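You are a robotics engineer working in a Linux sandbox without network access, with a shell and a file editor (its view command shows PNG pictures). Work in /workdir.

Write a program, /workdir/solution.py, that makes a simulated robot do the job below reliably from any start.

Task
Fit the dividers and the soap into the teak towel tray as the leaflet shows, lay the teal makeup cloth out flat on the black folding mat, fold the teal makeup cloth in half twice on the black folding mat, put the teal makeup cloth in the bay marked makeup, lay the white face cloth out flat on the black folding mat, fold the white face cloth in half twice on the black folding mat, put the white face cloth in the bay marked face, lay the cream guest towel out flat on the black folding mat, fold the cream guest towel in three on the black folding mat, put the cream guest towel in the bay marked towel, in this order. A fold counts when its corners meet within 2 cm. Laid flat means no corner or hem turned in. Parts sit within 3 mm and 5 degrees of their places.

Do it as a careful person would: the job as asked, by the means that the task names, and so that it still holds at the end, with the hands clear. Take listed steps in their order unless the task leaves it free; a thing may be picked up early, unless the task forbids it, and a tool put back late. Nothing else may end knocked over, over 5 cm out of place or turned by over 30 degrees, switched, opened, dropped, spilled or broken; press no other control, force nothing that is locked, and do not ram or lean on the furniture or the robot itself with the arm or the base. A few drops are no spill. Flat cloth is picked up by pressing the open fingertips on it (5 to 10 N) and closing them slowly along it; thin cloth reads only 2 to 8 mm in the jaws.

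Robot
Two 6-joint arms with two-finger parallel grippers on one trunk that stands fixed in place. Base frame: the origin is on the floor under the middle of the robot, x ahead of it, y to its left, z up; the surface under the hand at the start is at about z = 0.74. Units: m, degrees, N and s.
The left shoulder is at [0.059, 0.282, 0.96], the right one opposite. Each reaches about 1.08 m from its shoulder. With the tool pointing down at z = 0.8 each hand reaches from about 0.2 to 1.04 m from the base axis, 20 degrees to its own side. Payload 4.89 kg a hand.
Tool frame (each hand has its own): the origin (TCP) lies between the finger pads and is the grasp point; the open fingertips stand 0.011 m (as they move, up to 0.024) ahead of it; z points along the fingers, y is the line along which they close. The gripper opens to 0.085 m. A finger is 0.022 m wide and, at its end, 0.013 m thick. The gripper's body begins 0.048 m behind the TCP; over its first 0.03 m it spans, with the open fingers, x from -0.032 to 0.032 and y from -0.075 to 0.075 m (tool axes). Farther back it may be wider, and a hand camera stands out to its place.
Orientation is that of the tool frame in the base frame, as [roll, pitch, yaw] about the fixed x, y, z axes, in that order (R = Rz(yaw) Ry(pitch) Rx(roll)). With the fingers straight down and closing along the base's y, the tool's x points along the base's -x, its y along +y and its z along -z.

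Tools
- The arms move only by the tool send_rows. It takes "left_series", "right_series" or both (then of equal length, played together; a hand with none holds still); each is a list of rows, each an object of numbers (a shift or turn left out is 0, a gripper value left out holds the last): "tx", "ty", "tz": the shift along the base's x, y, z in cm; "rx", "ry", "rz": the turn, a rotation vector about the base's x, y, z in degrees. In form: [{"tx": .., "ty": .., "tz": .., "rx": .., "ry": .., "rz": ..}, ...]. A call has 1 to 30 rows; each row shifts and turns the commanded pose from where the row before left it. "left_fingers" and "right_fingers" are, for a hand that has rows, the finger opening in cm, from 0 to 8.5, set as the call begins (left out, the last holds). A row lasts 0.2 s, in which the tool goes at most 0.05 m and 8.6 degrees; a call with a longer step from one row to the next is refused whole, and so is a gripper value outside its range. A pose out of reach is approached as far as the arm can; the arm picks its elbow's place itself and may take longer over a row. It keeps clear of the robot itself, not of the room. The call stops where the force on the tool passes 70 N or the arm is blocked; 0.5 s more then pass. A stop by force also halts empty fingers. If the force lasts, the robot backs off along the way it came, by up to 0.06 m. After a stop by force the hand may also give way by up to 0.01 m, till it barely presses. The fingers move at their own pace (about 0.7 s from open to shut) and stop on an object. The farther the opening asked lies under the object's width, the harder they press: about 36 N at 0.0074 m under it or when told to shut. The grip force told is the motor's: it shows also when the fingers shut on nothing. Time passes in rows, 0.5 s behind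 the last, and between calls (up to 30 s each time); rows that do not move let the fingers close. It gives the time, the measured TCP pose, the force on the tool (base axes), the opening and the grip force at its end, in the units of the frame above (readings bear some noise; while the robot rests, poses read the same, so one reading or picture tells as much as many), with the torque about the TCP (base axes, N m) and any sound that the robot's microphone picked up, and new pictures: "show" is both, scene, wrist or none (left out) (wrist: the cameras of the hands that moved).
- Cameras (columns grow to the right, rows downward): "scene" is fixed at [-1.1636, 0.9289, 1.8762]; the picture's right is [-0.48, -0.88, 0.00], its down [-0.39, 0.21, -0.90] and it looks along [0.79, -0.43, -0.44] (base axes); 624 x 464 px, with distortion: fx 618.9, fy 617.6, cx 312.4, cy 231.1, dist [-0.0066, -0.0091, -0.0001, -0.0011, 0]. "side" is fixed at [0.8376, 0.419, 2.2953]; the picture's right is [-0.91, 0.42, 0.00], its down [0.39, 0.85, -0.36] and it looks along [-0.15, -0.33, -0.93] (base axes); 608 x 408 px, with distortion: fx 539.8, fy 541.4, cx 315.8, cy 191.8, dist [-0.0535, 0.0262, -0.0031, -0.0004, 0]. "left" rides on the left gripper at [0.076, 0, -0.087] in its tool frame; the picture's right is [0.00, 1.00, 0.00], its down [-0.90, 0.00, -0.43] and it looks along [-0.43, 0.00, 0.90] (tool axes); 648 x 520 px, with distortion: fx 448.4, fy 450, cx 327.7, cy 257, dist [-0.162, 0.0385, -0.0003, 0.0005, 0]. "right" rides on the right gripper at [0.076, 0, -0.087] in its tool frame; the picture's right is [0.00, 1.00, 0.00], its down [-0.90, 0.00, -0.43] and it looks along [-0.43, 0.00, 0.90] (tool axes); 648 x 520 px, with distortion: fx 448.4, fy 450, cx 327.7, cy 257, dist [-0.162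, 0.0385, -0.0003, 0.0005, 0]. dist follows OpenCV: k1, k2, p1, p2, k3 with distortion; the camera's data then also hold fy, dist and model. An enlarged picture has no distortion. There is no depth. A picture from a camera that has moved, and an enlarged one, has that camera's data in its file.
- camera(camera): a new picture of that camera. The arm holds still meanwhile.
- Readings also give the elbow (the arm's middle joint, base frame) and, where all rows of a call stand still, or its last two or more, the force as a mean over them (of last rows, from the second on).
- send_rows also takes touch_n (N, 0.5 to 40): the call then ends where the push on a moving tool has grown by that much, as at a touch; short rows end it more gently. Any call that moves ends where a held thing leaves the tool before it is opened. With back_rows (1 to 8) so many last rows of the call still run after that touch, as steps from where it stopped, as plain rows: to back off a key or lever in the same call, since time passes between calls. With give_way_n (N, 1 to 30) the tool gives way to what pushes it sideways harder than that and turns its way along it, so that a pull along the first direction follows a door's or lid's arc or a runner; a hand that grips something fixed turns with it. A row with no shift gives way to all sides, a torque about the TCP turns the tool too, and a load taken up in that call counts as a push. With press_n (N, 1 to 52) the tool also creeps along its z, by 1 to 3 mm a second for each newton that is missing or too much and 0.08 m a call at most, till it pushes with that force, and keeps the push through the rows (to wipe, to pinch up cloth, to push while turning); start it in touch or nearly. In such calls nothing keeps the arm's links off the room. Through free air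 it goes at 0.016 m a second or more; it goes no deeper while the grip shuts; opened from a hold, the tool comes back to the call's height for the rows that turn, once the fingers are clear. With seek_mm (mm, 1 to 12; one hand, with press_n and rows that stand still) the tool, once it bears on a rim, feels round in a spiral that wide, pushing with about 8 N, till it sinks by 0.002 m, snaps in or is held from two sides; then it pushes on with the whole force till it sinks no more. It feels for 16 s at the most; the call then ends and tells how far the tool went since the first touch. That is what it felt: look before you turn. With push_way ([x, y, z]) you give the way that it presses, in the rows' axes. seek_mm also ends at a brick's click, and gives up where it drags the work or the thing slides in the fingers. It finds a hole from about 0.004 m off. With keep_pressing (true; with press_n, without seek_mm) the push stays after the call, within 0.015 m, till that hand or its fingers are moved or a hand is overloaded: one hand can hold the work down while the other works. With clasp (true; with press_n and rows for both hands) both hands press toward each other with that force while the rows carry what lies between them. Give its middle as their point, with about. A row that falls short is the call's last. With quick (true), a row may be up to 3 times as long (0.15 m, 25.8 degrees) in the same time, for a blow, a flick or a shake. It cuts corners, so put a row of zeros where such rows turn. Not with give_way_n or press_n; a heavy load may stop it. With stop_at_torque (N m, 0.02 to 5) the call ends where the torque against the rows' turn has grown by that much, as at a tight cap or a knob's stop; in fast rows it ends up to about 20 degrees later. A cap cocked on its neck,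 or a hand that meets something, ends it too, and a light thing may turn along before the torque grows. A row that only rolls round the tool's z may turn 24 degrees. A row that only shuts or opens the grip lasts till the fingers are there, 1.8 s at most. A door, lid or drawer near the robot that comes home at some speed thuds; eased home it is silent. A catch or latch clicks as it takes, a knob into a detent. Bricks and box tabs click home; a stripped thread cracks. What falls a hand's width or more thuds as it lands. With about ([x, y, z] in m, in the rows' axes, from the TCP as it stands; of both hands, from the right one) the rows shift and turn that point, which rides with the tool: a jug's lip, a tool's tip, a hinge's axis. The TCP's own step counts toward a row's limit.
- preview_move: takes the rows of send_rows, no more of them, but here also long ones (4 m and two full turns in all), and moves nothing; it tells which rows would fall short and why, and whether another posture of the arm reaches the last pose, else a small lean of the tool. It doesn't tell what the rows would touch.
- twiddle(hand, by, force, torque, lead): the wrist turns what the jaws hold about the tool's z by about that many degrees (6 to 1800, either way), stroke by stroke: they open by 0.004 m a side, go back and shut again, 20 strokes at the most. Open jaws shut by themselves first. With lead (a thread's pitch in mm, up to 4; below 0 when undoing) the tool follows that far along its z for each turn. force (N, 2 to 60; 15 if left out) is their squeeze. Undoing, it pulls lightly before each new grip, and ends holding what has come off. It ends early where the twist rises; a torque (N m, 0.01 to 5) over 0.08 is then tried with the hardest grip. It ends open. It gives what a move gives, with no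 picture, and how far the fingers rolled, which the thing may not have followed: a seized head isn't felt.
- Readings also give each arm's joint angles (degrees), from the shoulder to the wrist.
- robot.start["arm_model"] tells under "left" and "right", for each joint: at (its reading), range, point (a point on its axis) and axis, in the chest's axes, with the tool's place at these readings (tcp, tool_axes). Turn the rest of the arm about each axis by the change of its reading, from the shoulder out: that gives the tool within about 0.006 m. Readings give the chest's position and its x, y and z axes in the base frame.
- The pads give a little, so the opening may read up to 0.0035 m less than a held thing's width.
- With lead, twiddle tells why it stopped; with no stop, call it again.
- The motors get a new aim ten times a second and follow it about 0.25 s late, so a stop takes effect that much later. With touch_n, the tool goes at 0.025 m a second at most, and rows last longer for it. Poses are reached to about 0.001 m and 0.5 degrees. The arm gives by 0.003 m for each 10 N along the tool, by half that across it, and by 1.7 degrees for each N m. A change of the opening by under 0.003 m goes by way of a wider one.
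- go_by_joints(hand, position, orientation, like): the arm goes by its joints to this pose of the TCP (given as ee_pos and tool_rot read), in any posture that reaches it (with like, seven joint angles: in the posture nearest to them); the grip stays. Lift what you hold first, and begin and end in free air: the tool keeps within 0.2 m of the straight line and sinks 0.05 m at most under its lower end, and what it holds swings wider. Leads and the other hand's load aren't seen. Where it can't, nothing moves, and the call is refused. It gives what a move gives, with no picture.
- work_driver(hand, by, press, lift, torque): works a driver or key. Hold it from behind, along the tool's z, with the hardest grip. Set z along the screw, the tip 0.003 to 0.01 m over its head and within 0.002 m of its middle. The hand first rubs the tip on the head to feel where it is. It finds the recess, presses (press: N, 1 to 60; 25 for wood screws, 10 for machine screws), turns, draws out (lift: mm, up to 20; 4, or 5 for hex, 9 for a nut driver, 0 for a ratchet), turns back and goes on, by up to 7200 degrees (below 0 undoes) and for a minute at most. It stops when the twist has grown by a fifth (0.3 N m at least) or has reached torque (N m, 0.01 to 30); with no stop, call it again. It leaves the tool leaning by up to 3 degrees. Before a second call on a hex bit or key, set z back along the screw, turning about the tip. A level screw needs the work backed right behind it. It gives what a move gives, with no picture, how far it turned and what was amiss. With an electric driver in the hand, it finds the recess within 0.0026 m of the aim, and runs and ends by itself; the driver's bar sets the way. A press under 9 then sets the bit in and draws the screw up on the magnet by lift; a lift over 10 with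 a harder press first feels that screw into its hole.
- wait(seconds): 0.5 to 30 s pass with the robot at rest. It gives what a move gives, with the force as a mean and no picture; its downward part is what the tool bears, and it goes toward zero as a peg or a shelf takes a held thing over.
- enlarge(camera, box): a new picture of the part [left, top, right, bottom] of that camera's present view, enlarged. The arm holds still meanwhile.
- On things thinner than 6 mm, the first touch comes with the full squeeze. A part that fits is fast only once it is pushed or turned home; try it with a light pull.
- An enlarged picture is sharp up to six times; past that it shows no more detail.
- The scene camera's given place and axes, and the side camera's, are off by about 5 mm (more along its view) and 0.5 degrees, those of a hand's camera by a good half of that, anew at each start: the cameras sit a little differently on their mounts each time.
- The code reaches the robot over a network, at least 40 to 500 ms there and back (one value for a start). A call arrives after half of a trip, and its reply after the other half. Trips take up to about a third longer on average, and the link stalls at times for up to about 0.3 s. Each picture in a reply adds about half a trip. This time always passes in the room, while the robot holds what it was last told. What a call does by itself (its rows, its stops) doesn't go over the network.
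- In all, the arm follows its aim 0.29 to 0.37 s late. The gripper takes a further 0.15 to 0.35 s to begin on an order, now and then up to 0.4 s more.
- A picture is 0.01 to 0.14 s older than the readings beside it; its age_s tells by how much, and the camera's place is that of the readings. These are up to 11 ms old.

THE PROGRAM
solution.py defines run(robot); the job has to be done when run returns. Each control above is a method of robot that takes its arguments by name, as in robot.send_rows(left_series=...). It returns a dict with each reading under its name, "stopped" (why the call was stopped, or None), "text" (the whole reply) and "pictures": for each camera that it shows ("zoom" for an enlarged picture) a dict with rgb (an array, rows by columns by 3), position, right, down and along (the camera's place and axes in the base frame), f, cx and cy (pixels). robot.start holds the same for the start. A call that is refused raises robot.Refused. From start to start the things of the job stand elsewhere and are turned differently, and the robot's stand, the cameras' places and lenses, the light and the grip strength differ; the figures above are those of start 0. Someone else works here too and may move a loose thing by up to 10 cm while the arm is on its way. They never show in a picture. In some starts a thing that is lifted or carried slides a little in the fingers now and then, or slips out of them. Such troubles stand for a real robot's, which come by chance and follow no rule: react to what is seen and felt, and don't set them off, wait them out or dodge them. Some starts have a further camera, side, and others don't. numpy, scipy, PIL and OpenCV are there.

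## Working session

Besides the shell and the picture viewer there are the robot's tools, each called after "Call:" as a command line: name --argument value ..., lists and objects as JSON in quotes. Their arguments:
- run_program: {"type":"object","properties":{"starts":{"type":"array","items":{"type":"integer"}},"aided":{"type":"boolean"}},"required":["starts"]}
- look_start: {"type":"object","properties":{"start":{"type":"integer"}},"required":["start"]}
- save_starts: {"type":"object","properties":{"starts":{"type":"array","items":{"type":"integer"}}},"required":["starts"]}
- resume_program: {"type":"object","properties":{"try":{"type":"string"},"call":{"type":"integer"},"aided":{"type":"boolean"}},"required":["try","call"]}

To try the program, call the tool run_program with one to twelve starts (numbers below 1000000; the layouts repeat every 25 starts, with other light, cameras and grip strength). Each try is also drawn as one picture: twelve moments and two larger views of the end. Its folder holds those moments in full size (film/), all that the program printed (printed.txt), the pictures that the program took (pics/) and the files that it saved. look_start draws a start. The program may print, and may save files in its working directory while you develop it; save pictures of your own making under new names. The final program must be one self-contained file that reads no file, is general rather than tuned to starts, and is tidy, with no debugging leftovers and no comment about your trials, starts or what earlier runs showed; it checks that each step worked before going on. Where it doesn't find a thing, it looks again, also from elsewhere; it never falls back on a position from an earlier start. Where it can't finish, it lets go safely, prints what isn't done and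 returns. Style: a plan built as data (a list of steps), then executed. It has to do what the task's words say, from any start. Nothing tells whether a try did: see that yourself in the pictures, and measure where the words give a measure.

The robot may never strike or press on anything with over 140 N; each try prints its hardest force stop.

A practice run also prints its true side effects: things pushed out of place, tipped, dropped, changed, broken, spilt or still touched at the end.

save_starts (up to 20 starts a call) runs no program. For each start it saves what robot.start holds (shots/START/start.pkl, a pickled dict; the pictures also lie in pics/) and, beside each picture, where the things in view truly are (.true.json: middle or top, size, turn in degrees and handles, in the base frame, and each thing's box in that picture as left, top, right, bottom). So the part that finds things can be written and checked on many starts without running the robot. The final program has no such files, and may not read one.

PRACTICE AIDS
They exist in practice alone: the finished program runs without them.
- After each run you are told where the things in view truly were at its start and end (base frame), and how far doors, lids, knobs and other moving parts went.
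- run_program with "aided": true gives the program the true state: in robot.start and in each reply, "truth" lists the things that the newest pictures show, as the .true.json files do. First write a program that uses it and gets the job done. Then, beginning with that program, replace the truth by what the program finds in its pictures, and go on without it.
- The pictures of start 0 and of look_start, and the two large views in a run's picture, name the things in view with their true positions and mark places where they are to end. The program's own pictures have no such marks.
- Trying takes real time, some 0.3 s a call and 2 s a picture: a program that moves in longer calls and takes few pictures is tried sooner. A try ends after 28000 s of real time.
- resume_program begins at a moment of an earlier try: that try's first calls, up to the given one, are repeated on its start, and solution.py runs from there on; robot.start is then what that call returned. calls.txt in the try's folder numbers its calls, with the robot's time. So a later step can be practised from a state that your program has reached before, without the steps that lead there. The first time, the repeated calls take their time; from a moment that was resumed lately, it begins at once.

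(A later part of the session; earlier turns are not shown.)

Call:
run_program --starts '[0,1,2,3,4,6,7,9,11,14,15,19]' --aided true

```text
start 0: the program ran to its end; ended at 915 s after 423 calls; force stops 0; side effects: none; picture: runs/020_start0/film.png
truly, at the start (base frame, m): long divider middle [0.901, -0.446, 0.767], turned -89.0 degrees; short divider middle [0.868, -0.424, 0.767], turned -89.0 degrees; green bath soap middle [0.828, -0.15, 0.755], turned 159.0 degrees; teal makeup cloth middle [0.508, 0.282, 0.755]; black folding mat top [0.595, -0.07, 0.743], turned -90.0 degrees; bay marked makeup top [0.729, -0.374, 0.746], turned -90.0 degrees; white face cloth middle [0.751, 0.317, 0.758]; bay marked face top [0.547, -0.374, 0.746], turned -90.0 degrees; cream guest towel middle [0.825, 0.059, 0.76]; bay marked towel top [0.669, -0.532, 0.746], turned -90.0 degrees; teak towel tray middle [0.638, -0.45, 0.766], turned -90.0 degrees; slotted beech block middle [0.885, -0.367, 0.75], turned -89.0 degrees; slotted beech block middle [0.887, -0.482, 0.75], turned -89.0 degrees
truly, at the end (base frame, m): long divider middle [0.636, -0.451, 0.769], turned 180.0 degrees; short divider middle [0.636, -0.371, 0.769], turned -90.0 degrees; green bath soap middle [0.483, -0.542, 0.761], turned 90.0 degrees; teal makeup cloth middle [0.531, -0.028, 0.747]; black folding mat top [0.595, -0.07, 0.743], turned -90.0 degrees; bay marked makeup top [0.727, -0.372, 0.746], turned -90.0 degrees; white face cloth middle [0.751, 0.317, 0.758]; bay marked face top [0.545, -0.371, 0.746], turned -90.0 degrees; cream guest towel middle [0.824, 0.059, 0.759]; bay marked towel top [0.666, -0.53, 0.746], turned -90.0 degrees
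fit the long divider is not seated; fit the long divider is not in sight; lay_flat the teal makeup cloth won't lie flat; fold_twice the first fold is crooked; EXC TimeoutError('time')

start 1: the program ran to its end; ended at 914 s after 431 calls; force stops 0; side effects: none; picture: runs/020_start1/film.png
truly, at the start (base frame, m): long divider middle [0.947, -0.036, 0.767], turned -84.0 degrees; short divider middle [0.912, -0.017, 0.767], turned -84.0 degrees; green bath soap middle [0.877, 0.241, 0.755], turned 9.0 degrees; teal makeup cloth middle [0.594, 0.628, 0.759]; black folding mat top [0.645, 0.28, 0.743], turned -90.0 degrees; white face cloth middle [0.841, 0.695, 0.757]; cream guest towel middle [0.88, 0.415, 0.762]; bay marked towel top [0.719, -0.182, 0.746], turned -90.0 degrees
truly, at the end (base frame, m): long divider middle [0.639, 0.395, 0.749], turned -102.0 degrees; short divider middle [0.918, -0.016, 0.767], turned -84.0 degrees; green bath soap middle [0.54, -0.199, 0.761], turned -90.0 degrees; teal makeup cloth middle [0.559, 0.433, 0.752]; black folding mat top [0.645, 0.28, 0.743], turned -90.0 degrees; bay marked makeup top [0.779, -0.024, 0.746], turned -90.0 degrees; white face cloth middle [0.841, 0.695, 0.757]; bay marked face top [0.597, -0.024, 0.746], turned -90.0 degrees; cream guest towel middle [0.551, 0.242, 0.755]; bay marked towel top [0.719, -0.182, 0.746], turned -90.0 degrees; teak towel tray middle [0.688, -0.1, 0.766], turned -90.0 degrees
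fit the long divider has moved; fit the long divider has moved; fit the short divider did not go down; fit the short divider's end missed its slot; lay_flat the cream guest towel won't lie flat; fold_in_three the two hands can't take the cloth there; EXC TimeoutError('time')

start 2: the program ran to its end; ended at 903 s after 397 calls; force stops 0; side effects: none; picture: runs/020_start2/film.png
truly, at the start (base frame, m): long divider middle [0.968, -0.569, 0.767], turned -79.0 degrees; short divider middle [0.932, -0.554, 0.767], turned -79.0 degrees; green bath soap middle [0.867, -0.261, 0.755], turned -63.0 degrees; teal makeup cloth middle [0.553, 0.125, 0.761]; black folding mat top [0.645, -0.22, 0.743], turned -90.0 degrees; bay marked makeup top [0.779, -0.524, 0.746], turned -90.0 degrees; white face cloth middle [0.806, 0.23, 0.758]; bay marked face top [0.597, -0.524, 0.746], turned -90.0 degrees; cream guest towel middle [0.932, -0.119, 0.759]; bay marked towel top [0.719, -0.682, 0.746], turned -90.0 degrees; teak towel tray middle [0.688, -0.6, 0.766], turned -90.0 degrees; slotted beech block middle [0.938, -0.494, 0.75], turned -79.0 degrees
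truly, at the end (base frame, m): long divider middle [0.686, -0.603, 0.769], turned 180.0 degrees; short divider middle [0.686, -0.523, 0.769], turned -90.0 degrees; green bath soap middle [0.537, -0.695, 0.761], turned -89.0 degrees; teal makeup cloth middle [0.647, -0.165, 0.745]; black folding mat top [0.645, -0.22, 0.743], turned -90.0 degrees; bay marked makeup top [0.778, -0.523, 0.746], turned -90.0 degrees; white face cloth middle [0.806, 0.23, 0.758]; bay marked face top [0.596, -0.523, 0.746], turned -90.0 degrees; cream guest towel middle [0.932, -0.119, 0.759]; bay marked towel top [0.718, -0.681, 0.746], turned -90.0 degrees
lay_flat the teal makeup cloth won't lie flat; fold_twice the two hands can't take the cloth there; EXC TimeoutError('time')

start 3: the program ran to its end; ended at 949 s after 397 calls; force stops 0; side effects: none; picture: runs/020_start3/film.png
truly, at the start (base frame, m): long divider middle [0.898, -0.253, 0.767], turned -85.0 degrees; short divider middle [0.864, -0.234, 0.767], turned -85.0 degrees; green bath soap middle [0.834, -0.032, 0.755], turned 99.0 degrees; teal makeup cloth middle [0.535, 0.361, 0.762]; black folding mat top [0.595, 0.03, 0.743], turned -90.0 degrees; bay marked makeup top [0.729, -0.274, 0.746], turned -90.0 degrees; white face cloth middle [0.764, 0.385, 0.759]; bay marked face top [0.547, -0.274, 0.746], turned -90.0 degrees; cream guest towel middle [0.896, 0.097, 0.763]; bay marked towel top [0.669, -0.432, 0.746], turned -90.0 degrees
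truly, at the end (base frame, m): long divider middle [0.636, -0.352, 0.769], turned -180.0 degrees; short divider middle [0.636, -0.273, 0.769], turned -90.0 degrees; green bath soap middle [0.486, -0.447, 0.761], turned 90.0 degrees; teal makeup cloth middle [0.535, 0.361, 0.762]; black folding mat top [0.595, 0.03, 0.743], turned -90.0 degrees; bay marked makeup top [0.727, -0.273, 0.746], turned -90.0 degrees; white face cloth middle [0.764, 0.385, 0.759]; bay marked face top [0.545, -0.273, 0.746], turned -90.0 degrees; cream guest towel middle [0.602, 0.081, 0.751]; bay marked towel top [0.667, -0.431, 0.746], turned -90.0 degrees; teak towel tray middle [0.636, -0.349, 0.766], turned -90.0 degrees
lay_flat the cream guest towel won't lie flat; fold_in_three the fold is crooked; EXC TimeoutError('time')

start 4: the program ran to its end; ended at 925 s after 377 calls; force stops 0; side effects: none; picture: runs/020_start4/film.png
truly, at the start (base frame, m): long divider middle [0.959, -0.332, 0.767], turned -95.0 degrees; short divider middle [0.928, -0.307, 0.767], turned -95.0 degrees; green bath soap middle [0.916, -0.094, 0.755], turned -21.0 degrees; teal makeup cloth middle [0.65, 0.279, 0.76]; black folding mat top [0.645, -0.07, 0.743], turned -90.0 degrees; bay marked makeup top [0.779, -0.374, 0.746], turned -90.0 degrees; white face cloth middle [0.827, 0.335, 0.757]; bay marked face top [0.597, -0.374, 0.746], turned -90.0 degrees; cream guest towel middle [0.924, 0.012, 0.763]; bay marked towel top [0.719, -0.532, 0.746], turned -90.0 degrees
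truly, at the end (base frame, m): long divider middle [0.687, -0.451, 0.769], turned 180.0 degrees; short divider middle [0.686, -0.373, 0.769], turned -90.0 degrees; green bath soap middle [0.536, -0.545, 0.761], turned -91.0 degrees; teal makeup cloth middle [0.643, -0.033, 0.751]; black folding mat top [0.645, -0.07, 0.743], turned -90.0 degrees; bay marked makeup top [0.777, -0.373, 0.746], turned -90.0 degrees; white face cloth middle [0.827, 0.335, 0.757]; bay marked face top [0.595, -0.373, 0.746], turned -90.0 degrees; cream guest towel middle [0.924, 0.012, 0.763]; bay marked towel top [0.717, -0.531, 0.746], turned -90.0 degrees
lay_flat the teal makeup cloth won't lie flat; fold_twice the first fold is crooked; EXC TimeoutError('time')

start 6: the program ran to its end; ended at 931 s after 383 calls; force stops 1, the hardest at 70 N; side effects: none; picture: runs/020_start6/film.png
truly, at the start (base frame, m): long divider middle [0.944, -0.377, 0.767], turned -94.0 degrees; short divider middle [0.913, -0.352, 0.767], turned -94.0 degrees; green bath soap middle [0.877, -0.075, 0.755], turned -100.0 degrees; teal makeup cloth middle [0.617, 0.408, 0.761]; black folding mat top [0.645, 0.03, 0.743], turned -90.0 degrees; bay marked makeup top [0.779, -0.274, 0.746], turned -90.0 degrees; white face cloth middle [0.805, 0.369, 0.759]; bay marked face top [0.597, -0.274, 0.746], turned -90.0 degrees; cream guest towel middle [0.955, 0.13, 0.76]; bay marked towel top [0.719, -0.432, 0.746], turned -90.0 degrees; teak towel tray middle [0.688, -0.35, 0.766], turned -90.0 degrees
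truly, at the end (base frame, m): long divider middle [0.682, -0.359, 0.769], turned -179.0 degrees; short divider middle [0.681, -0.28, 0.769], turned -89.0 degrees; green bath soap middle [0.868, -0.086, 0.755], turned -98.0 degrees; teal makeup cloth middle [0.617, 0.408, 0.761]; black folding mat top [0.645, 0.03, 0.743], turned -90.0 degrees; bay marked makeup top [0.772, -0.278, 0.746], turned -89.0 degrees; white face cloth middle [0.805, 0.369, 0.759]; bay marked face top [0.59, -0.282, 0.746], turned -89.0 degrees; cream guest towel middle [0.615, -0.065, 0.751]; bay marked towel top [0.716, -0.437, 0.746], turned -89.0 degrees
fit the soap is not between the fingers; fit stopped in row 4 (right hand): the held ; lay_flat the cream guest towel won't lie flat; fold_in_three the fold is crooked; EXC TimeoutError('time')

start 7: the program ran to its end; ended at 926 s after 373 calls; force stops 0; side effects: none; picture: runs/020_start7/film.png
truly, at the start (base frame, m): long divider middle [0.872, -0.356, 0.767], turned -84.0 degrees; short divider middle [0.837, -0.337, 0.767], turned -84.0 degrees; green bath soap middle [0.826, -0.032, 0.755], turned 64.0 degrees; teal makeup cloth middle [0.482, 0.301, 0.762]; black folding mat top [0.545, -0.02, 0.743], turned -90.0 degrees; bay marked makeup top [0.679, -0.324, 0.746], turned -90.0 degrees; white face cloth middle [0.743, 0.357, 0.757]; bay marked face top [0.497, -0.324, 0.746], turned -90.0 degrees; cream guest towel middle [0.834, 0.099, 0.758]; bay marked towel top [0.619, -0.482, 0.746], turned -90.0 degrees; teak towel tray middle [0.588, -0.4, 0.766], turned -90.0 degrees; slotted beech block middle [0.849, -0.278, 0.75], turned -84.0 degrees; slotted beech block middle [0.861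, -0.392, 0.75], turned -84.0 degrees; leaflet middle [1.02, -0.419, 0.873], turned -90.0 degrees
truly, at the end (base frame, m): long divider middle [0.588, -0.402, 0.769], turned 180.0 degrees; short divider middle [0.589, -0.323, 0.769], turned -90.0 degrees; green bath soap middle [0.438, -0.496, 0.761], turned 90.0 degrees; teal makeup cloth middle [0.61, -0.009, 0.75]; black folding mat top [0.545, -0.02, 0.743], turned -90.0 degrees; bay marked makeup top [0.679, -0.322, 0.746], turned -90.0 degrees; white face cloth middle [0.743, 0.357, 0.757]; bay marked face top [0.497, -0.322, 0.746], turned -90.0 degrees; cream guest towel middle [0.834, 0.099, 0.758]; bay marked towel top [0.619, -0.48, 0.746], turned -90.0 degrees
lay_flat the teal makeup cloth won't lie flat; fold_twice the first fold is crooked; EXC TimeoutError('time')

start 9: the program ran to its end; ended at 927 s after 419 calls; force stops 0; side effects: none; picture: runs/020_start9/film.png
truly, at the start (base frame, m): long divider middle [0.945, -0.203, 0.767], turned -88.0 degrees; short divider middle [0.911, -0.181, 0.767], turned -88.0 degrees; green bath soap middle [0.923, 0.038, 0.755], turned 105.0 degrees; teal makeup cloth middle [0.593, 0.381, 0.763]; black folding mat top [0.645, 0.08, 0.743], turned -90.0 degrees; bay marked makeup top [0.779, -0.224, 0.746], turned -90.0 degrees; white face cloth middle [0.789, 0.493, 0.757]; bay marked face top [0.597, -0.224, 0.746], turned -90.0 degrees; cream guest towel middle [0.902, 0.222, 0.757]; bay marked towel top [0.719, -0.382, 0.746], turned -90.0 degrees; teak towel tray middle [0.688, -0.3, 0.766], turned -90.0 degrees; slotted beech block middle [0.931, -0.238, 0.75], turned -88.0 degrees; slotted beech block middle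 [0.927, -0.123, 0.75], turned -88.0 degrees
truly, at the end (base frame, m): long divider middle [0.683, -0.321, 0.769], turned 179.0 degrees; short divider middle [0.684, -0.242, 0.769], turned -91.0 degrees; green bath soap middle [0.531, -0.413, 0.761], turned 89.0 degrees; teal makeup cloth middle [0.554, 0.071, 0.75]; black folding mat top [0.645, 0.08, 0.743], turned -90.0 degrees; bay marked makeup top [0.775, -0.244, 0.746], turned -91.0 degrees; white face cloth middle [0.789, 0.493, 0.757]; bay marked face top [0.593, -0.241, 0.746], turned -91.0 degrees; cream guest towel middle [0.713, -0.41, 0.755]; bay marked towel top [0.712, -0.401, 0.746], turned -91.0 degrees; teak towel tray middle [0.683, -0.319, 0.766], turned -91.0 degrees
EXC TimeoutError('time')

start 11: the program ran to its end; ended at 905 s after 400 calls; force stops 0; side effects: none; picture: runs/020_start11/film.png
truly, at the start (base frame, m): long divider middle [0.793, -0.446, 0.767], turned -96.0 degrees; short divider middle [0.762, -0.42, 0.767], turned -96.0 degrees; green bath soap middle [0.728, -0.086, 0.755], turned 26.0 degrees; teal makeup cloth middle [0.46, 0.265, 0.76]; black folding mat top [0.495, -0.07, 0.743], turned -90.0 degrees; bay marked makeup top [0.629, -0.374, 0.746], turned -90.0 degrees; white face cloth middle [0.692, 0.322, 0.757]; bay marked face top [0.447, -0.374, 0.746], turned -90.0 degrees; cream guest towel middle [0.764, 0.028, 0.759]; bay marked towel top [0.569, -0.532, 0.746], turned -90.0 degrees; teak towel tray middle [0.538, -0.45, 0.766], turned -90.0 degrees; slotted beech block middle [0.786, -0.365, 0.75], turned -96.0 degrees; slotted beech block middle [0.774, -0.479, 0.75], turned -96.0 degrees; leaflet middle [0.959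, -0.536, 0.873], turned -87.0 degrees
truly, at the end (base frame, m): long divider middle [0.536, -0.452, 0.769], turned 180.0 degrees; short divider middle [0.535, -0.372, 0.769], turned -90.0 degrees; green bath soap middle [0.386, -0.546, 0.761], turned 90.0 degrees; teal makeup cloth middle [0.566, -0.02, 0.753]; black folding mat top [0.495, -0.07, 0.743], turned -90.0 degrees; bay marked makeup top [0.627, -0.373, 0.746], turned -90.0 degrees; white face cloth middle [0.692, 0.322, 0.757]; bay marked face top [0.445, -0.373, 0.746], turned -90.0 degrees; cream guest towel middle [0.764, 0.028, 0.759]; bay marked towel top [0.567, -0.531, 0.746], turned -90.0 degrees
lay_flat the teal makeup cloth won't lie flat; EXC TimeoutError('time')

start 14: the program ran to its end; ended at 915 s after 374 calls; force stops 0; side effects: none; picture: runs/020_start14/film.png
truly, at the start (base frame, m): long divider middle [0.989, -0.509, 0.767], turned -89.0 degrees; short divider middle [0.955, -0.488, 0.767], turned -89.0 degrees; green bath soap middle [0.936, -0.248, 0.755], turned -87.0 degrees; teal makeup cloth middle [0.655, 0.215, 0.758]; black folding mat top [0.695, -0.17, 0.743], turned -90.0 degrees; bay marked makeup top [0.829, -0.474, 0.746], turned -90.0 degrees; white face cloth middle [0.864, 0.162, 0.758]; bay marked face top [0.647, -0.474, 0.746], turned -90.0 degrees; cream guest towel middle [0.955, -0.108, 0.759]; bay marked towel top [0.769, -0.632, 0.746], turned -90.0 degrees
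truly, at the end (base frame, m): long divider middle [0.735, -0.551, 0.769], turned -180.0 degrees; short divider middle [0.734, -0.472, 0.769], turned -90.0 degrees; green bath soap middle [0.586, -0.645, 0.761], turned -90.0 degrees; teal makeup cloth middle [0.655, 0.215, 0.758]; black folding mat top [0.695, -0.17, 0.743], turned -90.0 degrees; bay marked makeup top [0.826, -0.473, 0.746], turned -90.0 degrees; white face cloth middle [0.864, 0.162, 0.758]; bay marked face top [0.644, -0.473, 0.746], turned -90.0 degrees; cream guest towel middle [0.721, -0.072, 0.757]; bay marked towel top [0.766, -0.631, 0.746], turned -90.0 degrees
lay_flat the cream guest towel won't lie flat; fold_in_three the fold is crooked; EXC TimeoutError('time')

start 15: the program ran to its end; ended at 912 s after 412 calls; force stops 0; side effects: none; picture: runs/020_start15/film.png
truly, at the start (base frame, m): long divider middle [0.993, -0.556, 0.763], turned -91.0 degrees; short divider middle [0.912, -0.418, 0.767], turned -91.0 degrees; green bath soap middle [0.903, -0.241, 0.755], turned 96.0 degrees; teal makeup cloth middle [0.599, 0.184, 0.765]; black folding mat top [0.645, -0.12, 0.743], turned -90.0 degrees; bay marked makeup top [0.779, -0.424, 0.746], turned -90.0 degrees; white face cloth middle [0.795, 0.26, 0.76]; bay marked face top [0.597, -0.424, 0.746], turned -90.0 degrees; cream guest towel middle [0.924, -0.009, 0.758]; bay marked towel top [0.719, -0.582, 0.746], turned -90.0 degrees; teak towel tray middle [0.688, -0.5, 0.766], turned -90.0 degrees
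truly, at the end (base frame, m): long divider middle [0.683, -0.501, 0.769], turned -180.0 degrees; short divider middle [0.683, -0.421, 0.769], turned -90.0 degrees; green bath soap middle [0.532, -0.594, 0.761], turned 91.0 degrees; teal makeup cloth middle [0.653, -0.074, 0.746]; black folding mat top [0.645, -0.12, 0.743], turned -90.0 degrees; bay marked makeup top [0.775, -0.422, 0.746], turned -90.0 degrees; white face cloth middle [0.795, 0.26, 0.76]; bay marked face top [0.593, -0.422, 0.746], turned -90.0 degrees; cream guest towel middle [0.924, -0.009, 0.758]; bay marked towel top [0.715, -0.58, 0.746], turned -90.0 degrees
lay_flat the teal makeup cloth won't lie flat; fold_twice the two hands can't take the cloth there; EXC TimeoutError('time')

start 19: the program ran to its end; ended at 916 s after 417 calls; force stops 0; side effects: none; picture: runs/020_start19/film.png
truly, at the start (base frame, m): long divider middle [0.961, -0.215, 0.767], turned -88.0 degrees; short divider middle [0.927, -0.194, 0.767], turned -88.0 degrees; green bath soap middle [0.855, 0.039, 0.755], turned -180.0 degrees; teal makeup cloth middle [0.587, 0.401, 0.761]; black folding mat top [0.645, 0.08, 0.743], turned -90.0 degrees; bay marked makeup top [0.779, -0.224, 0.746], turned -90.0 degrees; white face cloth middle [0.83, 0.45, 0.757]; bay marked face top [0.597, -0.224, 0.746], turned -90.0 degrees; cream guest towel middle [0.924, 0.197, 0.764]; bay marked towel top [0.719, -0.382, 0.746], turned -90.0 degrees
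truly, at the end (base frame, m): long divider middle [0.686, -0.302, 0.769], turned 180.0 degrees; short divider middle [0.686, -0.222, 0.769], turned -90.0 degrees; green bath soap middle [0.536, -0.393, 0.761], turned 89.0 degrees; teal makeup cloth middle [0.663, 0.065, 0.755]; black folding mat top [0.645, 0.08, 0.743], turned -90.0 degrees; bay marked makeup top [0.777, -0.223, 0.746], turned -90.0 degrees; white face cloth middle [0.83, 0.45, 0.757]; bay marked face top [0.595, -0.223, 0.746], turned -90.0 degrees; cream guest towel middle [0.727, -0.382, 0.753]; bay marked towel top [0.717, -0.381, 0.746], turned -90.0 degrees; teak towel tray middle [0.686, -0.299, 0.766], turned -90.0 degrees
lay_flat the cream guest towel won't lie flat; EXC TimeoutError('time')
```

```bash
cd /workdir; cat tools/states.sh; cat tools/seq.py; cat tools/hems.py; cat dev/dbg.py; bash tools/states.sh 020 | cut -c1-700 | head -60
```

```text
#!/bin/bash
for d in $(ls -d /workdir/runs/$1_* | sort -t t -k4 -n); do echo "== ${d##*_}"; grep -E '^# (STATE|TROUBLE|CLOTH)' $d/log.txt | awk '{ if ($2=="STATE") printf "%s:%d ", substr($3,1,1),$4*100; else if ($2=="CLOTH") printf "\n%s: ", $3; else printf "[%s %s %s] ", $3,$(NF-1),$NF}'; echo; done
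import sys,glob,os,re
from PIL import Image, ImageDraw
# seq.py RUN cloth scale cols starts... : the charts that belong to STATE lines of one cloth
pre,cloth,sc,mc=sys.argv[1],sys.argv[2],float(sys.argv[3]),int(sys.argv[4]); st=sys.argv[5:]
rows=[]
for s in st:
    d=f'/workdir/runs/{pre}_start{s}'; cur=None; n=0; row=[]
    for l in open(d+'/log.txt'):
        w=l.split()
        if not w: continue
        if w[0].isdigit(): n=int(w[0])
        elif l.startswith('# CLOTH'): cur=w[2]
        elif l.startswith('# STATE') and re.search(cloth,cur or ''):
            f=sorted(glob.glob(d+f'/d*_c{n}_*.jpg'))
            if f: row.append((f[-1],f's{s} {w[2][:5]} {w[3]} c{n}'))
    rows+=[row[i:i+mc] for i in range(0,len(row),mc)]
box=(120,20,600,460); w,h=int(480*sc),int(440*sc)
W=Image.new('RGB',(w*max(map(len,rows)),h*len(rows)))
for r,row in enumerate(rows):
    for i,(f,t) in enumerate(row):
        m=Image.open(f).convert('RGB').crop(box).resize((w,h),Image.LANCZOS); ImageDraw.Draw(m).text((3,3),t,fill=(255,255,0)); W.paste(m,(i*w,r*h))
W.save(os.environ.get('OUT','/workdir/v/a.png')); print(W.size)
import sys,glob,os,re,numpy as np,cv2
from PIL import Image, ImageDraw
# hems.py RUN key : released hems of 'whole' results, grouped by the variant key
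pre,key=sys.argv[1],sys.argv[2]; items=[]
for d in glob.glob(f'/workdir/runs/{pre}_start*'):
    n=0; fw=None
    for l in open(d+'/log.txt'):
        w=l.split()
        if not w: continue
        if w[0].isdigit(): n=int(w[0])
        elif l.startswith('# CLOTH'): cur=w[2]
        elif l.startswith('# spread'):
            fw=float(re.search(r"\} \[ *([-\d.]+)",l).group(1)); m=re.search(rf"'{key}': '?([\w.]+)",l); rel=m.group(1) if m else '?'
        elif l.startswith('# STATE whole') and float(w[3])>float(os.environ.get('MIN',0.9)):
            items.append((rel,cur,d.split('start')[-1],n,fw,sorted(glob.glob(d+f'/d*_c{n}_*.jpg'))[-1],w[3]))
items.sort(); C=5; w,h=380,100
W=Image.new('RGB',(w*C,h*((len(items)+C-1)//C)))
for i,(rel,cur,s,n,fw,f,a) in enumerate(items):
    im=np.array(Image.open(f).convert('RGB'))
    if fw>0: im=im[::-1,::-1]
    red=(im[...,0].astype(int)-im[...,1]>70); ys,xs=np.nonzero(red); top=ys.min(); cx=(xs.min()+xs.max())//2
    g=im.astype(float); mid=np.median(g[top+60:top+120,cx-50:cx+50].reshape(-1,3),0); g=np.clip((g/mid-1)*330+170,0,255)
    m=Image.fromarray(g.astype(np.uint8)).crop((cx-190,top-22,cx+190,top+78))
    ImageDraw.Draw(m).text((100,85),f'{rel} {cur} s{s} c{n} {a}',fill=(255,0,255)); W.paste(m,((i%C)*w,(i//C)*h))
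W.save('/workdir/v/a.png'); print(W.size)
"""dev-only logging and pictures"""
import time, pickle, os, sys, numpy as np, cv2, json
from PIL import Image
def build(parts=None):
    import glob
    src=''.join(open(f).read() for f in sorted(glob.glob('/workdir/dev/p[0-9]*_*.py')))
    return src
def load(f):
    if f.endswith('.pkl'): return pickle.load(open(f,'rb'))
    p=json.load(open(f[:-4]+'.json')); p={k:(np.array(v) if isinstance(v,list) else v) for k,v in p.items()}
    p['rgb']=np.array(Image.open(f).convert('RGB')); return p
def chart_rgb(c):
    g=c.light+4.7; im=np.exp(np.stack([g+c.red-0.16,g,g+c.blue+0.16],-1)); im[~c.seen]=0
    return np.ascontiguousarray(np.clip(im,0,255).astype(np.uint8))
def px(c,xy): return tuple(int(v) for v in np.round((np.asarray(xy)[:2]-c.origin)/c.cell)[::-1])
class Spy:
    def __init__(s,robot):
        s._r=robot; s.start=robot.start; s.Refused=robot.Refused; s.n=0; s.f=open('log.txt','w'); s.truth={}; s.k=0; s.t=0
        s._t(robot.start); s.t0=time.time()
    def _t(s,r):
        for t in r.get('truth') or []: s.truth[t['name']]=t
    def say(s,*a):
        with np.printoptions(precision=3,suppress=True,linewidth=200): print('#',*a,file=s.f,flush=True)
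    def save(s,im,tag):
        s.k+=1; Image.fromarray(im).save(f'd{s.k:03d}_c{s.n}_{tag}.jpg',quality=88)
    def __getattr__(s,name):
        def f(**k):
            t=time.time(); r=getattr(s._r,name)(**k); s.n+=1; s._t(r)
            if 'time_s' in r and 'left_ee_pos' in r:
                s.t=r['time_s']
                hs=[h for h in('left','right') if h+'_series' in k or k.get('hand')==h]
                note=' '.join(l for l in r['text'].split('\n') if not l.startswith(('time_s','left','right','chest','head')))
                if 'as much as was asked' in note: note='TOUCH'
                o={a:b for a,b in k.items() if 'series' not in a}
                print(s.n,f"t={r['time_s']} ({time.time()-t:.0f})",len(k.get('left_series',k.get('right_series',[]))),o or '',*[f"{h[0].upper()} {r[h+'_ee_pos']} {[round(v) for v in r[h+'_tool_rot']]} F{r[h+'_force']} w{r[h+'_grip_width']} g{r[h+'_grasp_force']}".replace(', ',',') for h in hs],note[:300],file=s.f,flush=True)
            else: print(s.n,name,k if name!='preview_move' else r['text'],file=s.f,flush=True)
            return r
        return f
TAG=['v']; LIMIT=[1e9]
def hook(core,spy):
    core.note=spy.say
    def draw(c,b,cloth=None,marks=(),tag=None):
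        spy.save(render(core,c,b,cloth,marks),tag or TAG[0])
    core.draw=draw
def render(core,c,b,cloth=None,marks=()):
    im=chart_rgb(c)
    if b is not None:
        cv2.polylines(im,[np.array([px(c,p) for p in b.outline])],True,(255,0,0),1)
        if cloth is not None:
            for k in core.corners_of(b):
                cv2.putText(im,f'{k.angle:.0f}',px(c,k.point),0,0.5,(255,255,0),1)
            for h in core.hems_of(b,cloth)[:1]: cv2.line(im,px(c,h.start),px(c,h.end),(0,255,0) if h.full else (0,128,255),2)
    for m in marks: cv2.circle(im,px(c,m),4,(255,0,255),-1)
    return im

def guarded(spy,f):
    import traceback
    try: f()
    except Exception as e:
        spy.say('EXC',traceback.format_exc()); print('EXC',repr(e)[:200])
def keep(name,views):
    pickle.dump([(v.rgb,v.told,v.place,v.axes,v.focal,v.centre,v.dist) for v in views],open(name+'.pkl','wb'))
def views(core,f):
    out=[]
    for rgb,told,place,axes,focal,centre,dist in pickle.load(open(f,'rb')):
        v=core.View(dict(rgb=rgb,position=place,right=axes[0],down=axes[1],along=axes[2],f=focal[0],fy=focal[1],cx=centre[0],cy=centre[1],dist=dist)); out.append(v)
    return out
def layout():
    return int(os.getcwd().split('start')[-1].split('_')[0])
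def count():
    n=int(open('/tmp/counter').read()); open('/tmp/counter','w').write(str(n+1)); return n
def snaps(core,spy,a,e):
    def scene(tag,p,half=0.14):
        c=spy.start['pictures']['scene']; d=np.asarray(p)-c['position']; z=d@c['along']
        u,v=c['cx']+c['f']*(d@c['right'])/z,c['cy']+c['f']*(d@c['down'])/z; r=max(c['f']*half/z,20); H,W=c['rgb'].shape[:2]
        box=[int(max(0,u-r)),int(max(0,v-r*0.8)),int(min(W,u+r)),int(min(H,v+r*0.8))]
        try: spy.save(spy.enlarge(camera='scene',box=box)['pictures']['zoom']['rgb'],'Z'+tag)
        except Exception as x: spy.say('nozoom',repr(x)[:80])
    def snap(tag,*args):
        if tag is None: TAG[0]=args[0]; return
        if tag=='time':
            if spy.t>LIMIT[0]: raise TimeoutError('time')
            return
        if os.environ.get('FAKE'): return
        if tag=='short':
            try: spy.say('PREVIEW',spy._r.preview_move(**{k:v for k,v in args[0].items() if 'series' in k})['text'][:500].replace('\n',' '))
            except Exception as x: spy.say('nopreview',repr(x)[:80])
            return
        if tag=='hang' and TAG[0]!='fold1': return
        if tag=='inspect':
            mid,d=args; h='left' if mid[1]>0 else 'right'
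            try: spy.save(e.view(h,mid,0.27,float(np.clip(core.heading(-d),-135,135)),core.MAT,52).rgb,'inspect')
            except core.Trouble as x: spy.say('noinspect',x)
        elif tag=='bay':
            bay,cloth=args; v=e.view('right',bay,0.36,0,core.TRAY_FLOOR); c=core.Chart(v,bay,(0.24,0.36),core.TRAY_FLOOR+0.004)
            b=c.blobs(cloth.colour(c)&c.box(bay,cloth.bay_half+0.01),0.003); spy.save(render(core,c,b[0] if b else None),'bay'); scene('bay',np.append(bay,0.75),0.11 if cloth is not core.CREAM else 0.16)
        else:
            hs=[h for h in core.HANDS if a.aim[h][2]<0.99] or ['right']
            if tag=='open' and TAG[0]!='fold1': return
            scene(tag,np.mean([a.aim[h][:3] for h in hs],0)-(0,0,0.03 if 'hang' in tag else 0),0.17 if tag=='hang3' else 0.13)
            h=hs[0] if len(hs)==1 else 'right' if e.mat[1]<0.03 else 'left'
            if tag in('open','hang3'): spy.save(spy.camera(camera=h)['pictures'][h]['rgb'],'W'+tag)
    core.snap=snap
def picmap(d):
    import glob
    fs=[f for f in sorted(glob.glob(d+'/pics/*.png'),key=lambda f:int(os.path.basename(f).split('_')[0])) if f.endswith(('_left.png','_right.png')) and not os.path.basename(f).startswith('000')]
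    ns=[int(l.split()[0]) for l in open(d+'/log.txt') if len(l.split())>1 and l.split()[1]=='camera']
    return dict(zip(ns,fs))
== start0
[fit not seated] [fit in sight] 
teal: N:30 d:35 p:60 w:90 w:95 w:97 w:75 w:96 w:96 w:84 w:76 w:82 w:80 w:91 w:84 p:91 w:90 w:72 w:73 w:86 [lay_flat lie flat] [fold_twice is crooked] 
teal: N:48 w:49 w:51 
== start1
[fit has moved] [fit has moved] [fit go down] [fit its slot] 
cream: N:23 d:32 d:47 p:59 w:85 w:76 w:74 w:78 w:83 w:89 w:97 w:95 d:44 w:59 w:55 w:92 w:81 s:54 d:48 d:36 [lay_flat lie flat] [fold_in_three cloth there] 
cream: N:34 w:64 w:51 
== start11

teal: N:27 d:30 w:36 s:48 w:52 w:95 w:71 w:86 w:79 w:94 w:96 w:97 w:96 w:95 w:94 w:95 w:83 w:79 w:71 p:87 [lay_flat lie flat] 
teal: N:25 p:25 p:31 
== start14

cream: N:24 d:33 d:33 s:36 w:68 w:87 w:90 w:90 d:44 d:41 d:50 d:50 d:52 p:43 d:30 d:34 w:47 p:62 d:35 d:24 [lay_flat lie flat] [fold_in_three is crooked] 
cream: N:42 d:47 p:34 
== start15

teal: N:21 d:32 s:30 d:33 w:42 w:38 [the is empty] w:36 p:42 w:34 s:43 d:27 s:33 d:25 s:37 d:27 s:31 d:34 s:42 d:31 s:28 [lay_flat lie flat] [fold_twice cloth there] 
teal: N:33 w:70 p:78 w:80 w:93 w:84 w:85 w:84 
== start19

cream: N:24 d:21 s:17 d:27 w:58 w:70 w:75 w:72 w:94 w:75 w:80 w:81 w:80 w:83 p:78 w:94 w:98 w:78 w:81 w:95 [lay_flat lie flat] 
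teal: N:27 d:31 p:52 
== start2

teal: N:27 d:36 s:46 w:79 w:78 w:65 p:73 w:70 d:41 d:48 p:65 d:31 p:53 p:71 p:81 w:95 w:87 w:76 w:70 p:78 [lay_flat lie flat] [fold_twice cloth there] 
teal: N:39 w:84 p:84 w:66 p:72 w:93 
== start3

cream: N:25 d:35 w:56 w:55 w:48 s:50 d:38 p:36 s:49 d:26 w:45 w:50 p:46 w:77 w:63 w:73 w:74 w:78 d:51 p:56 [lay_flat lie flat] [fold_in_three is crooked] 
cream: N:35 
== start4

teal: N:32 d:33 p:52 p:66 w:94 w:74 p:92 w:75 w:91 p:94 w:82 w:76 w:78 w:80 w:72 w:74 w:73 w:82 w:95 w:82 [lay_flat lie flat] [fold_twice is crooked] 
teal: N:37 
== start6
[fit the fingers] [fit measured one] 
cream: N:26 d:43 w:60 p:64 d:35 [an its aim] d:50 s:52 [stopped measured one] s:51 d:33 w:92 w:86 w:95 w:96 w:77 w:80 w:96 w:75 w:64 w:82 w:89 [lay_flat lie flat] [fold_in_three is crooked] 
cream: N:27 
== start7

teal: N:26 d:45 w:93 w:68 w:67 w:93 w:81 w:93 w:94 w:94 w:96 w:96 w:77 w:96 w:75 w:93 p:83 w:93 w:86 w:84 [lay_flat lie flat] [fold_twice is crooked] 
teal: N:41 w:42 
== start9

cream: N:29 d:22 w:42 p:59 w:87 w:89 w:90 w:97 
teal: N:28 d:30 p:40 p:57 w:73 p:74 w:68 w:85 w:95 w:85 w:77 w:93 w:77 w:68 p:55 s:50 
```

```bash
cd /workdir; python tools/seq.py 020 teal 0.42 10 0 4 7; grep -E '^# (STATE|spread|stretched)' runs/020_start0/log.txt | sed -e "s/'second.*'skew'/'skew'/" | cut -c1-220 | head -70
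```

```text
(2010, 1656)
# STATE None 0.309 [121.282 175.551  88.648 164.427] [170.655 224.124] [ 5.458  0.     0.691 24.667] [-75.767 329.619]
# STATE drag 0.354 [ 34.01  285.484  72.617 253.308] [301.876 243.502] [0.    3.891 0.    0.096] [16.51  61.695]
# spread [ 0.508 -0.059] [ 0.538 -0.153] 0.099 None 110 {'right': 0, 'left': -180} [ 0.992 -0.127] {'skew': 0, 'rel': 'sweep', 'inset': 0.024, 'tag': 'par24sweep'}
# STATE part 0.608 [247.281 171.662 220.692 112.295] [246.91  295.295] [ 0.    22.224  0.     0.   ] [17.068 45.846]
# spread [ 0.508 -0.099] [ 0.731 -0.091] 0.223 0.25 3 {'right': 0, 'left': -180} [-1. -0.] {'skew': 0, 'rel': 'drop', 'inset': 0.024, 'tag': 'par24drop'}
# stretched True 0.17862876419491674 0.1833664484737272 0.020726055042393637
# STATE whole 0.906 [238.144 230.791 230.96  225.154] [320.676 333.316] [1.218 7.725 0.    0.149] [ 3.428 43.311]
# spread [ 0.719 -0.141] [0.715 0.085] 0.226 0.25 91 {'right': 0, 'left': -180} [-1. -0.] {'skew': 0, 'rel': 'drop', 'inset': 0.015, 'tag': 'par15drop'}
# stretched True 0.1962298856755183 0.19843092099958554 0.017774306646773708
# STATE whole 0.95 [244.911 239.287 222.389 242.363] [344.05  326.428] [0.998 0.    0.395 0.   ] [ 6.844 42.236]
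# spread [0.74  0.088] [0.493 0.099] 0.248 0.25 178 {'right': 0, 'left': -180} [-1. -0.] {'skew': 0, 'rel': 'sweep', 'inset': 0.015, 'tag': 'par15sweep'}
# STATE whole 0.973 [241.249 240.767 244.277 233.3  ] [344.922 333.519] [0. 0. 0. 0.] [18.225 52.481]
# spread [ 0.741 -0.127] [0.734 0.109] 0.236 0.25 91 {'right': -39, 'left': -135} [-1. -0.] {'skew': 1, 'rel': 'drop', 'inset': 0.024, 'tag': 'diagdrop'}
# stretched True 0.18873733068818324 0.18799775246311323 0.008195883694059714
# STATE whole 0.752 [196.657 240.692 189.721 241.021] [297.973 319.147] [17.614  5.663  0.     0.   ] [-8.953 24.375]
# spread [ 0.673 -0.181] [0.693 0.065] 0.246 0.25 85 {'right': 0, 'left': -180} [-1. -0.] {'skew': 0, 'rel': 'sweep', 'inset': 0.015, 'tag': 'par15sweep'}
# STATE whole 0.96 [236.517 238.323 239.16  223.524] [337.08  325.657] [0.986 0.    0.    0.   ] [15.106 51.005]
# spread [0.724 0.106] [0.486 0.092] 0.239 0.25 3 {'right': 0, 'left': -180} [1. 0.] {'skew': 0, 'rel': 'drop', 'inset': 0.015, 'tag': 'par15drop'}
# STATE whole 0.965 [225.106 239.396 238.415 236.934] [334.799 329.681] [0. 0. 0. 0.] [-1.03  37.755]
# spread [ 0.469 -0.151] [ 0.71  -0.155] 0.241 0.25 -1 {'right': -44, 'left': -138} [-1. -0.] {'skew': 1, 'rel': 'sweep', 'inset': 0.024, 'tag': 'diagsweep'}
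# STATE whole 0.849 [221.138 241.271 210.887 223.803] [321.282 313.1  ] [0.    7.638 0.    0.   ] [ 4.505 40.988]
# spread [ 0.708 -0.137] [0.712 0.09 ] 0.227 0.25 88 {'right': -30, 'left': -137} [-1. -0.] {'skew': 1, 'rel': 'sweep', 'inset': 0.024, 'tag': 'diagsweep'}
# stretched True 0.18523203338000252 0.18452985721396692 0.016950163367219884
# STATE whole 0.768 [216.003 212.052 204.349 237.553] [288.444 325.181] [ 6.83  20.874  0.     0.   ] [-13.758  31.716]
# spread [ 0.685 -0.17 ] [0.688 0.076] 0.246 0.25 90 {'right': -42, 'left': -142} [-1. -0.] {'skew': 1, 'rel': 'sweep', 'inset': 0.024, 'tag': 'diagsweep'}
# STATE whole 0.827 [198.333 227.185 228.542 225.149] [325.174 295.332] [ 0.    16.082  0.     0.   ] [-0.65 54.57]
# spread [ 0.707 -0.123] [0.7   0.107] 0.23 0.25 91 {'right': -32, 'left': -138} [-1. -0.] {'skew': 1, 'rel': 'drop', 'inset': 0.024, 'tag': 'diagdrop'}
# stretched True 0.18742475482923923 0.18853425381914224 0.014372699176781828
# STATE whole 0.8 [193.087 248.258 198.537 239.068] [304.352 320.523] [2.198 1.655 0.    0.   ] [ 3.498 27.958]
# spread [ 0.691 -0.175] [0.706 0.067] 0.243 0.25 87 {'right': -44, 'left': -145} [-1. -0.] {'skew': 1, 'rel': 'sweep', 'inset': 0.024, 'tag': 'diagsweep'}
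# STATE whole 0.912 [226.372 224.013 220.186 222.151] [323.3   307.722] [7.769 0.    0.    0.   ] [-17.395  39.459]
# spread [0.706 0.077] [0.477 0.093] 0.23 0.25 177 {'right': -43, 'left': -145} [-1. -0.] {'skew': 1, 'rel': 'sweep', 'inset': 0.024, 'tag': 'diagsweep'}
# stretched True 0.18369855375192387 0.18793916299495755 0.014102109688699488
# STATE whole 0.844 [214.045 216.564 215.689 198.088] [300.301 296.566] [0. 0. 0. 0.] [-26.854  42.343]
# spread [ 0.462 -0.142] [ 0.672 -0.124] 0.211 None 4 {'right': 0, 'left': -180} [-0.992  0.127] {'skew': 1, 'rel': 'drop', 'inset': 0.015, 'tag': 'diagdrop'}
# STATE part 0.917 [227.326 223.674 204.287 230.473] [318.478 307.512] [2.002 0.    5.806 0.   ] [-21.922  56.586]
# spread [0.475 0.112] [ 0.455 -0.115] 0.228 0.25 84 {'right': 0, 'left': -180} [1. 0.] {'skew': 0, 'rel': 'sweep', 'inset': 0.015, 'tag': 'par15sweep'}
# stretched True 0.1979288343767676 0.1969017665973989 0.01608223044448856
# STATE whole 0.901 [236.689 223.881 223.025 221.939] [310.317 329.631] [0.    0.077 3.831 0.108] [ 7.039 43.32 ]
# spread [0.717 0.086] [0.479 0.085] 0.238 0.25 179 {'right': -39, 'left': -142} [-1. -0.] {'skew': 1, 'rel': 'sweep', 'inset': 0.015, 'tag': 'diagsweep'}
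# STATE whole 0.724 [173.854 246.06  175.285 219.69 ] [291.218 290.265] [ 0.     1.269 17.818  0.   ] [-7.475 39.677]
# spread [0.505 0.097] [ 0.496 -0.152] 0.25 0.25 88 {'right': 48, 'left': -226} [1. 0.] {'skew': 1, 'rel': 'sweep', 'inset': 0.015, 'tag': 'diagsweep'}
# STATE whole 0.737 [182.571 224.744 172.772 232.046] [295.367 283.112] [5.233 0.    2.587 2.033] [ 5.589 42.574]
# spread [0.514 0.088] [ 0.506 -0.143] 0.231 0.25 89 {'right': 0, 'left': -180} [1. 0.] {'skew': 0, 'rel': 'drop', 'inset': 0.015, 'tag': 'par15drop'}
# stretched False 0.20079305559822053 0.21401591895699126 0.013222863358770764
# STATE whole 0.869 [237.158 228.851 184.072 225.247] [313.788 303.19 ] [2.011 0.534 2.651 0.   ] [-9.484 39.385]
# spread [0.712 0.08 ] [0.472 0.081] 0.24 0.25 178 {'right': -32, 'left': -137} [-1. -0.] {'skew': 1, 'rel': 'drop', 'inset': 0.024, 'tag': 'diagdrop'}
# STATE None 0.485 [229.49   92.433 269.495 100.664] [262.681 270.786] [16.331  0.     0.     3.593] [12.511 45.308]
# spread [0.717 0.031] [0.489 0.021] 0.229 0.25 3 {'right': 0, 'left': -180} [1. 0.] {'skew': 0, 'rel': 'sweep', 'inset': 0.015, 'tag': 'par15sweep'}
# stretched False 0.198930976971104 0.214000444788422 0.015069467817317883
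# STATE whole 0.499 [ 96.245 274.866 100.216 241.725] [276.153 275.527] [0.138 0.    0.    6.97 ] [73.307 42.958]
# spread [ 0.729 -0.146] [0.713 0.097] 0.243 0.25 93 {'right': 0, 'left': -180} [-1. -0.] {'skew': 0, 'rel': 'sweep', 'inset': 0.024, 'tag': 'par24sweep'}
# STATE whole 0.519 [ 95.395 246.718  86.278 280.032] [280.205 275.927] [5.007 5.5   0.    0.   ] [-83.841  43.969]
```

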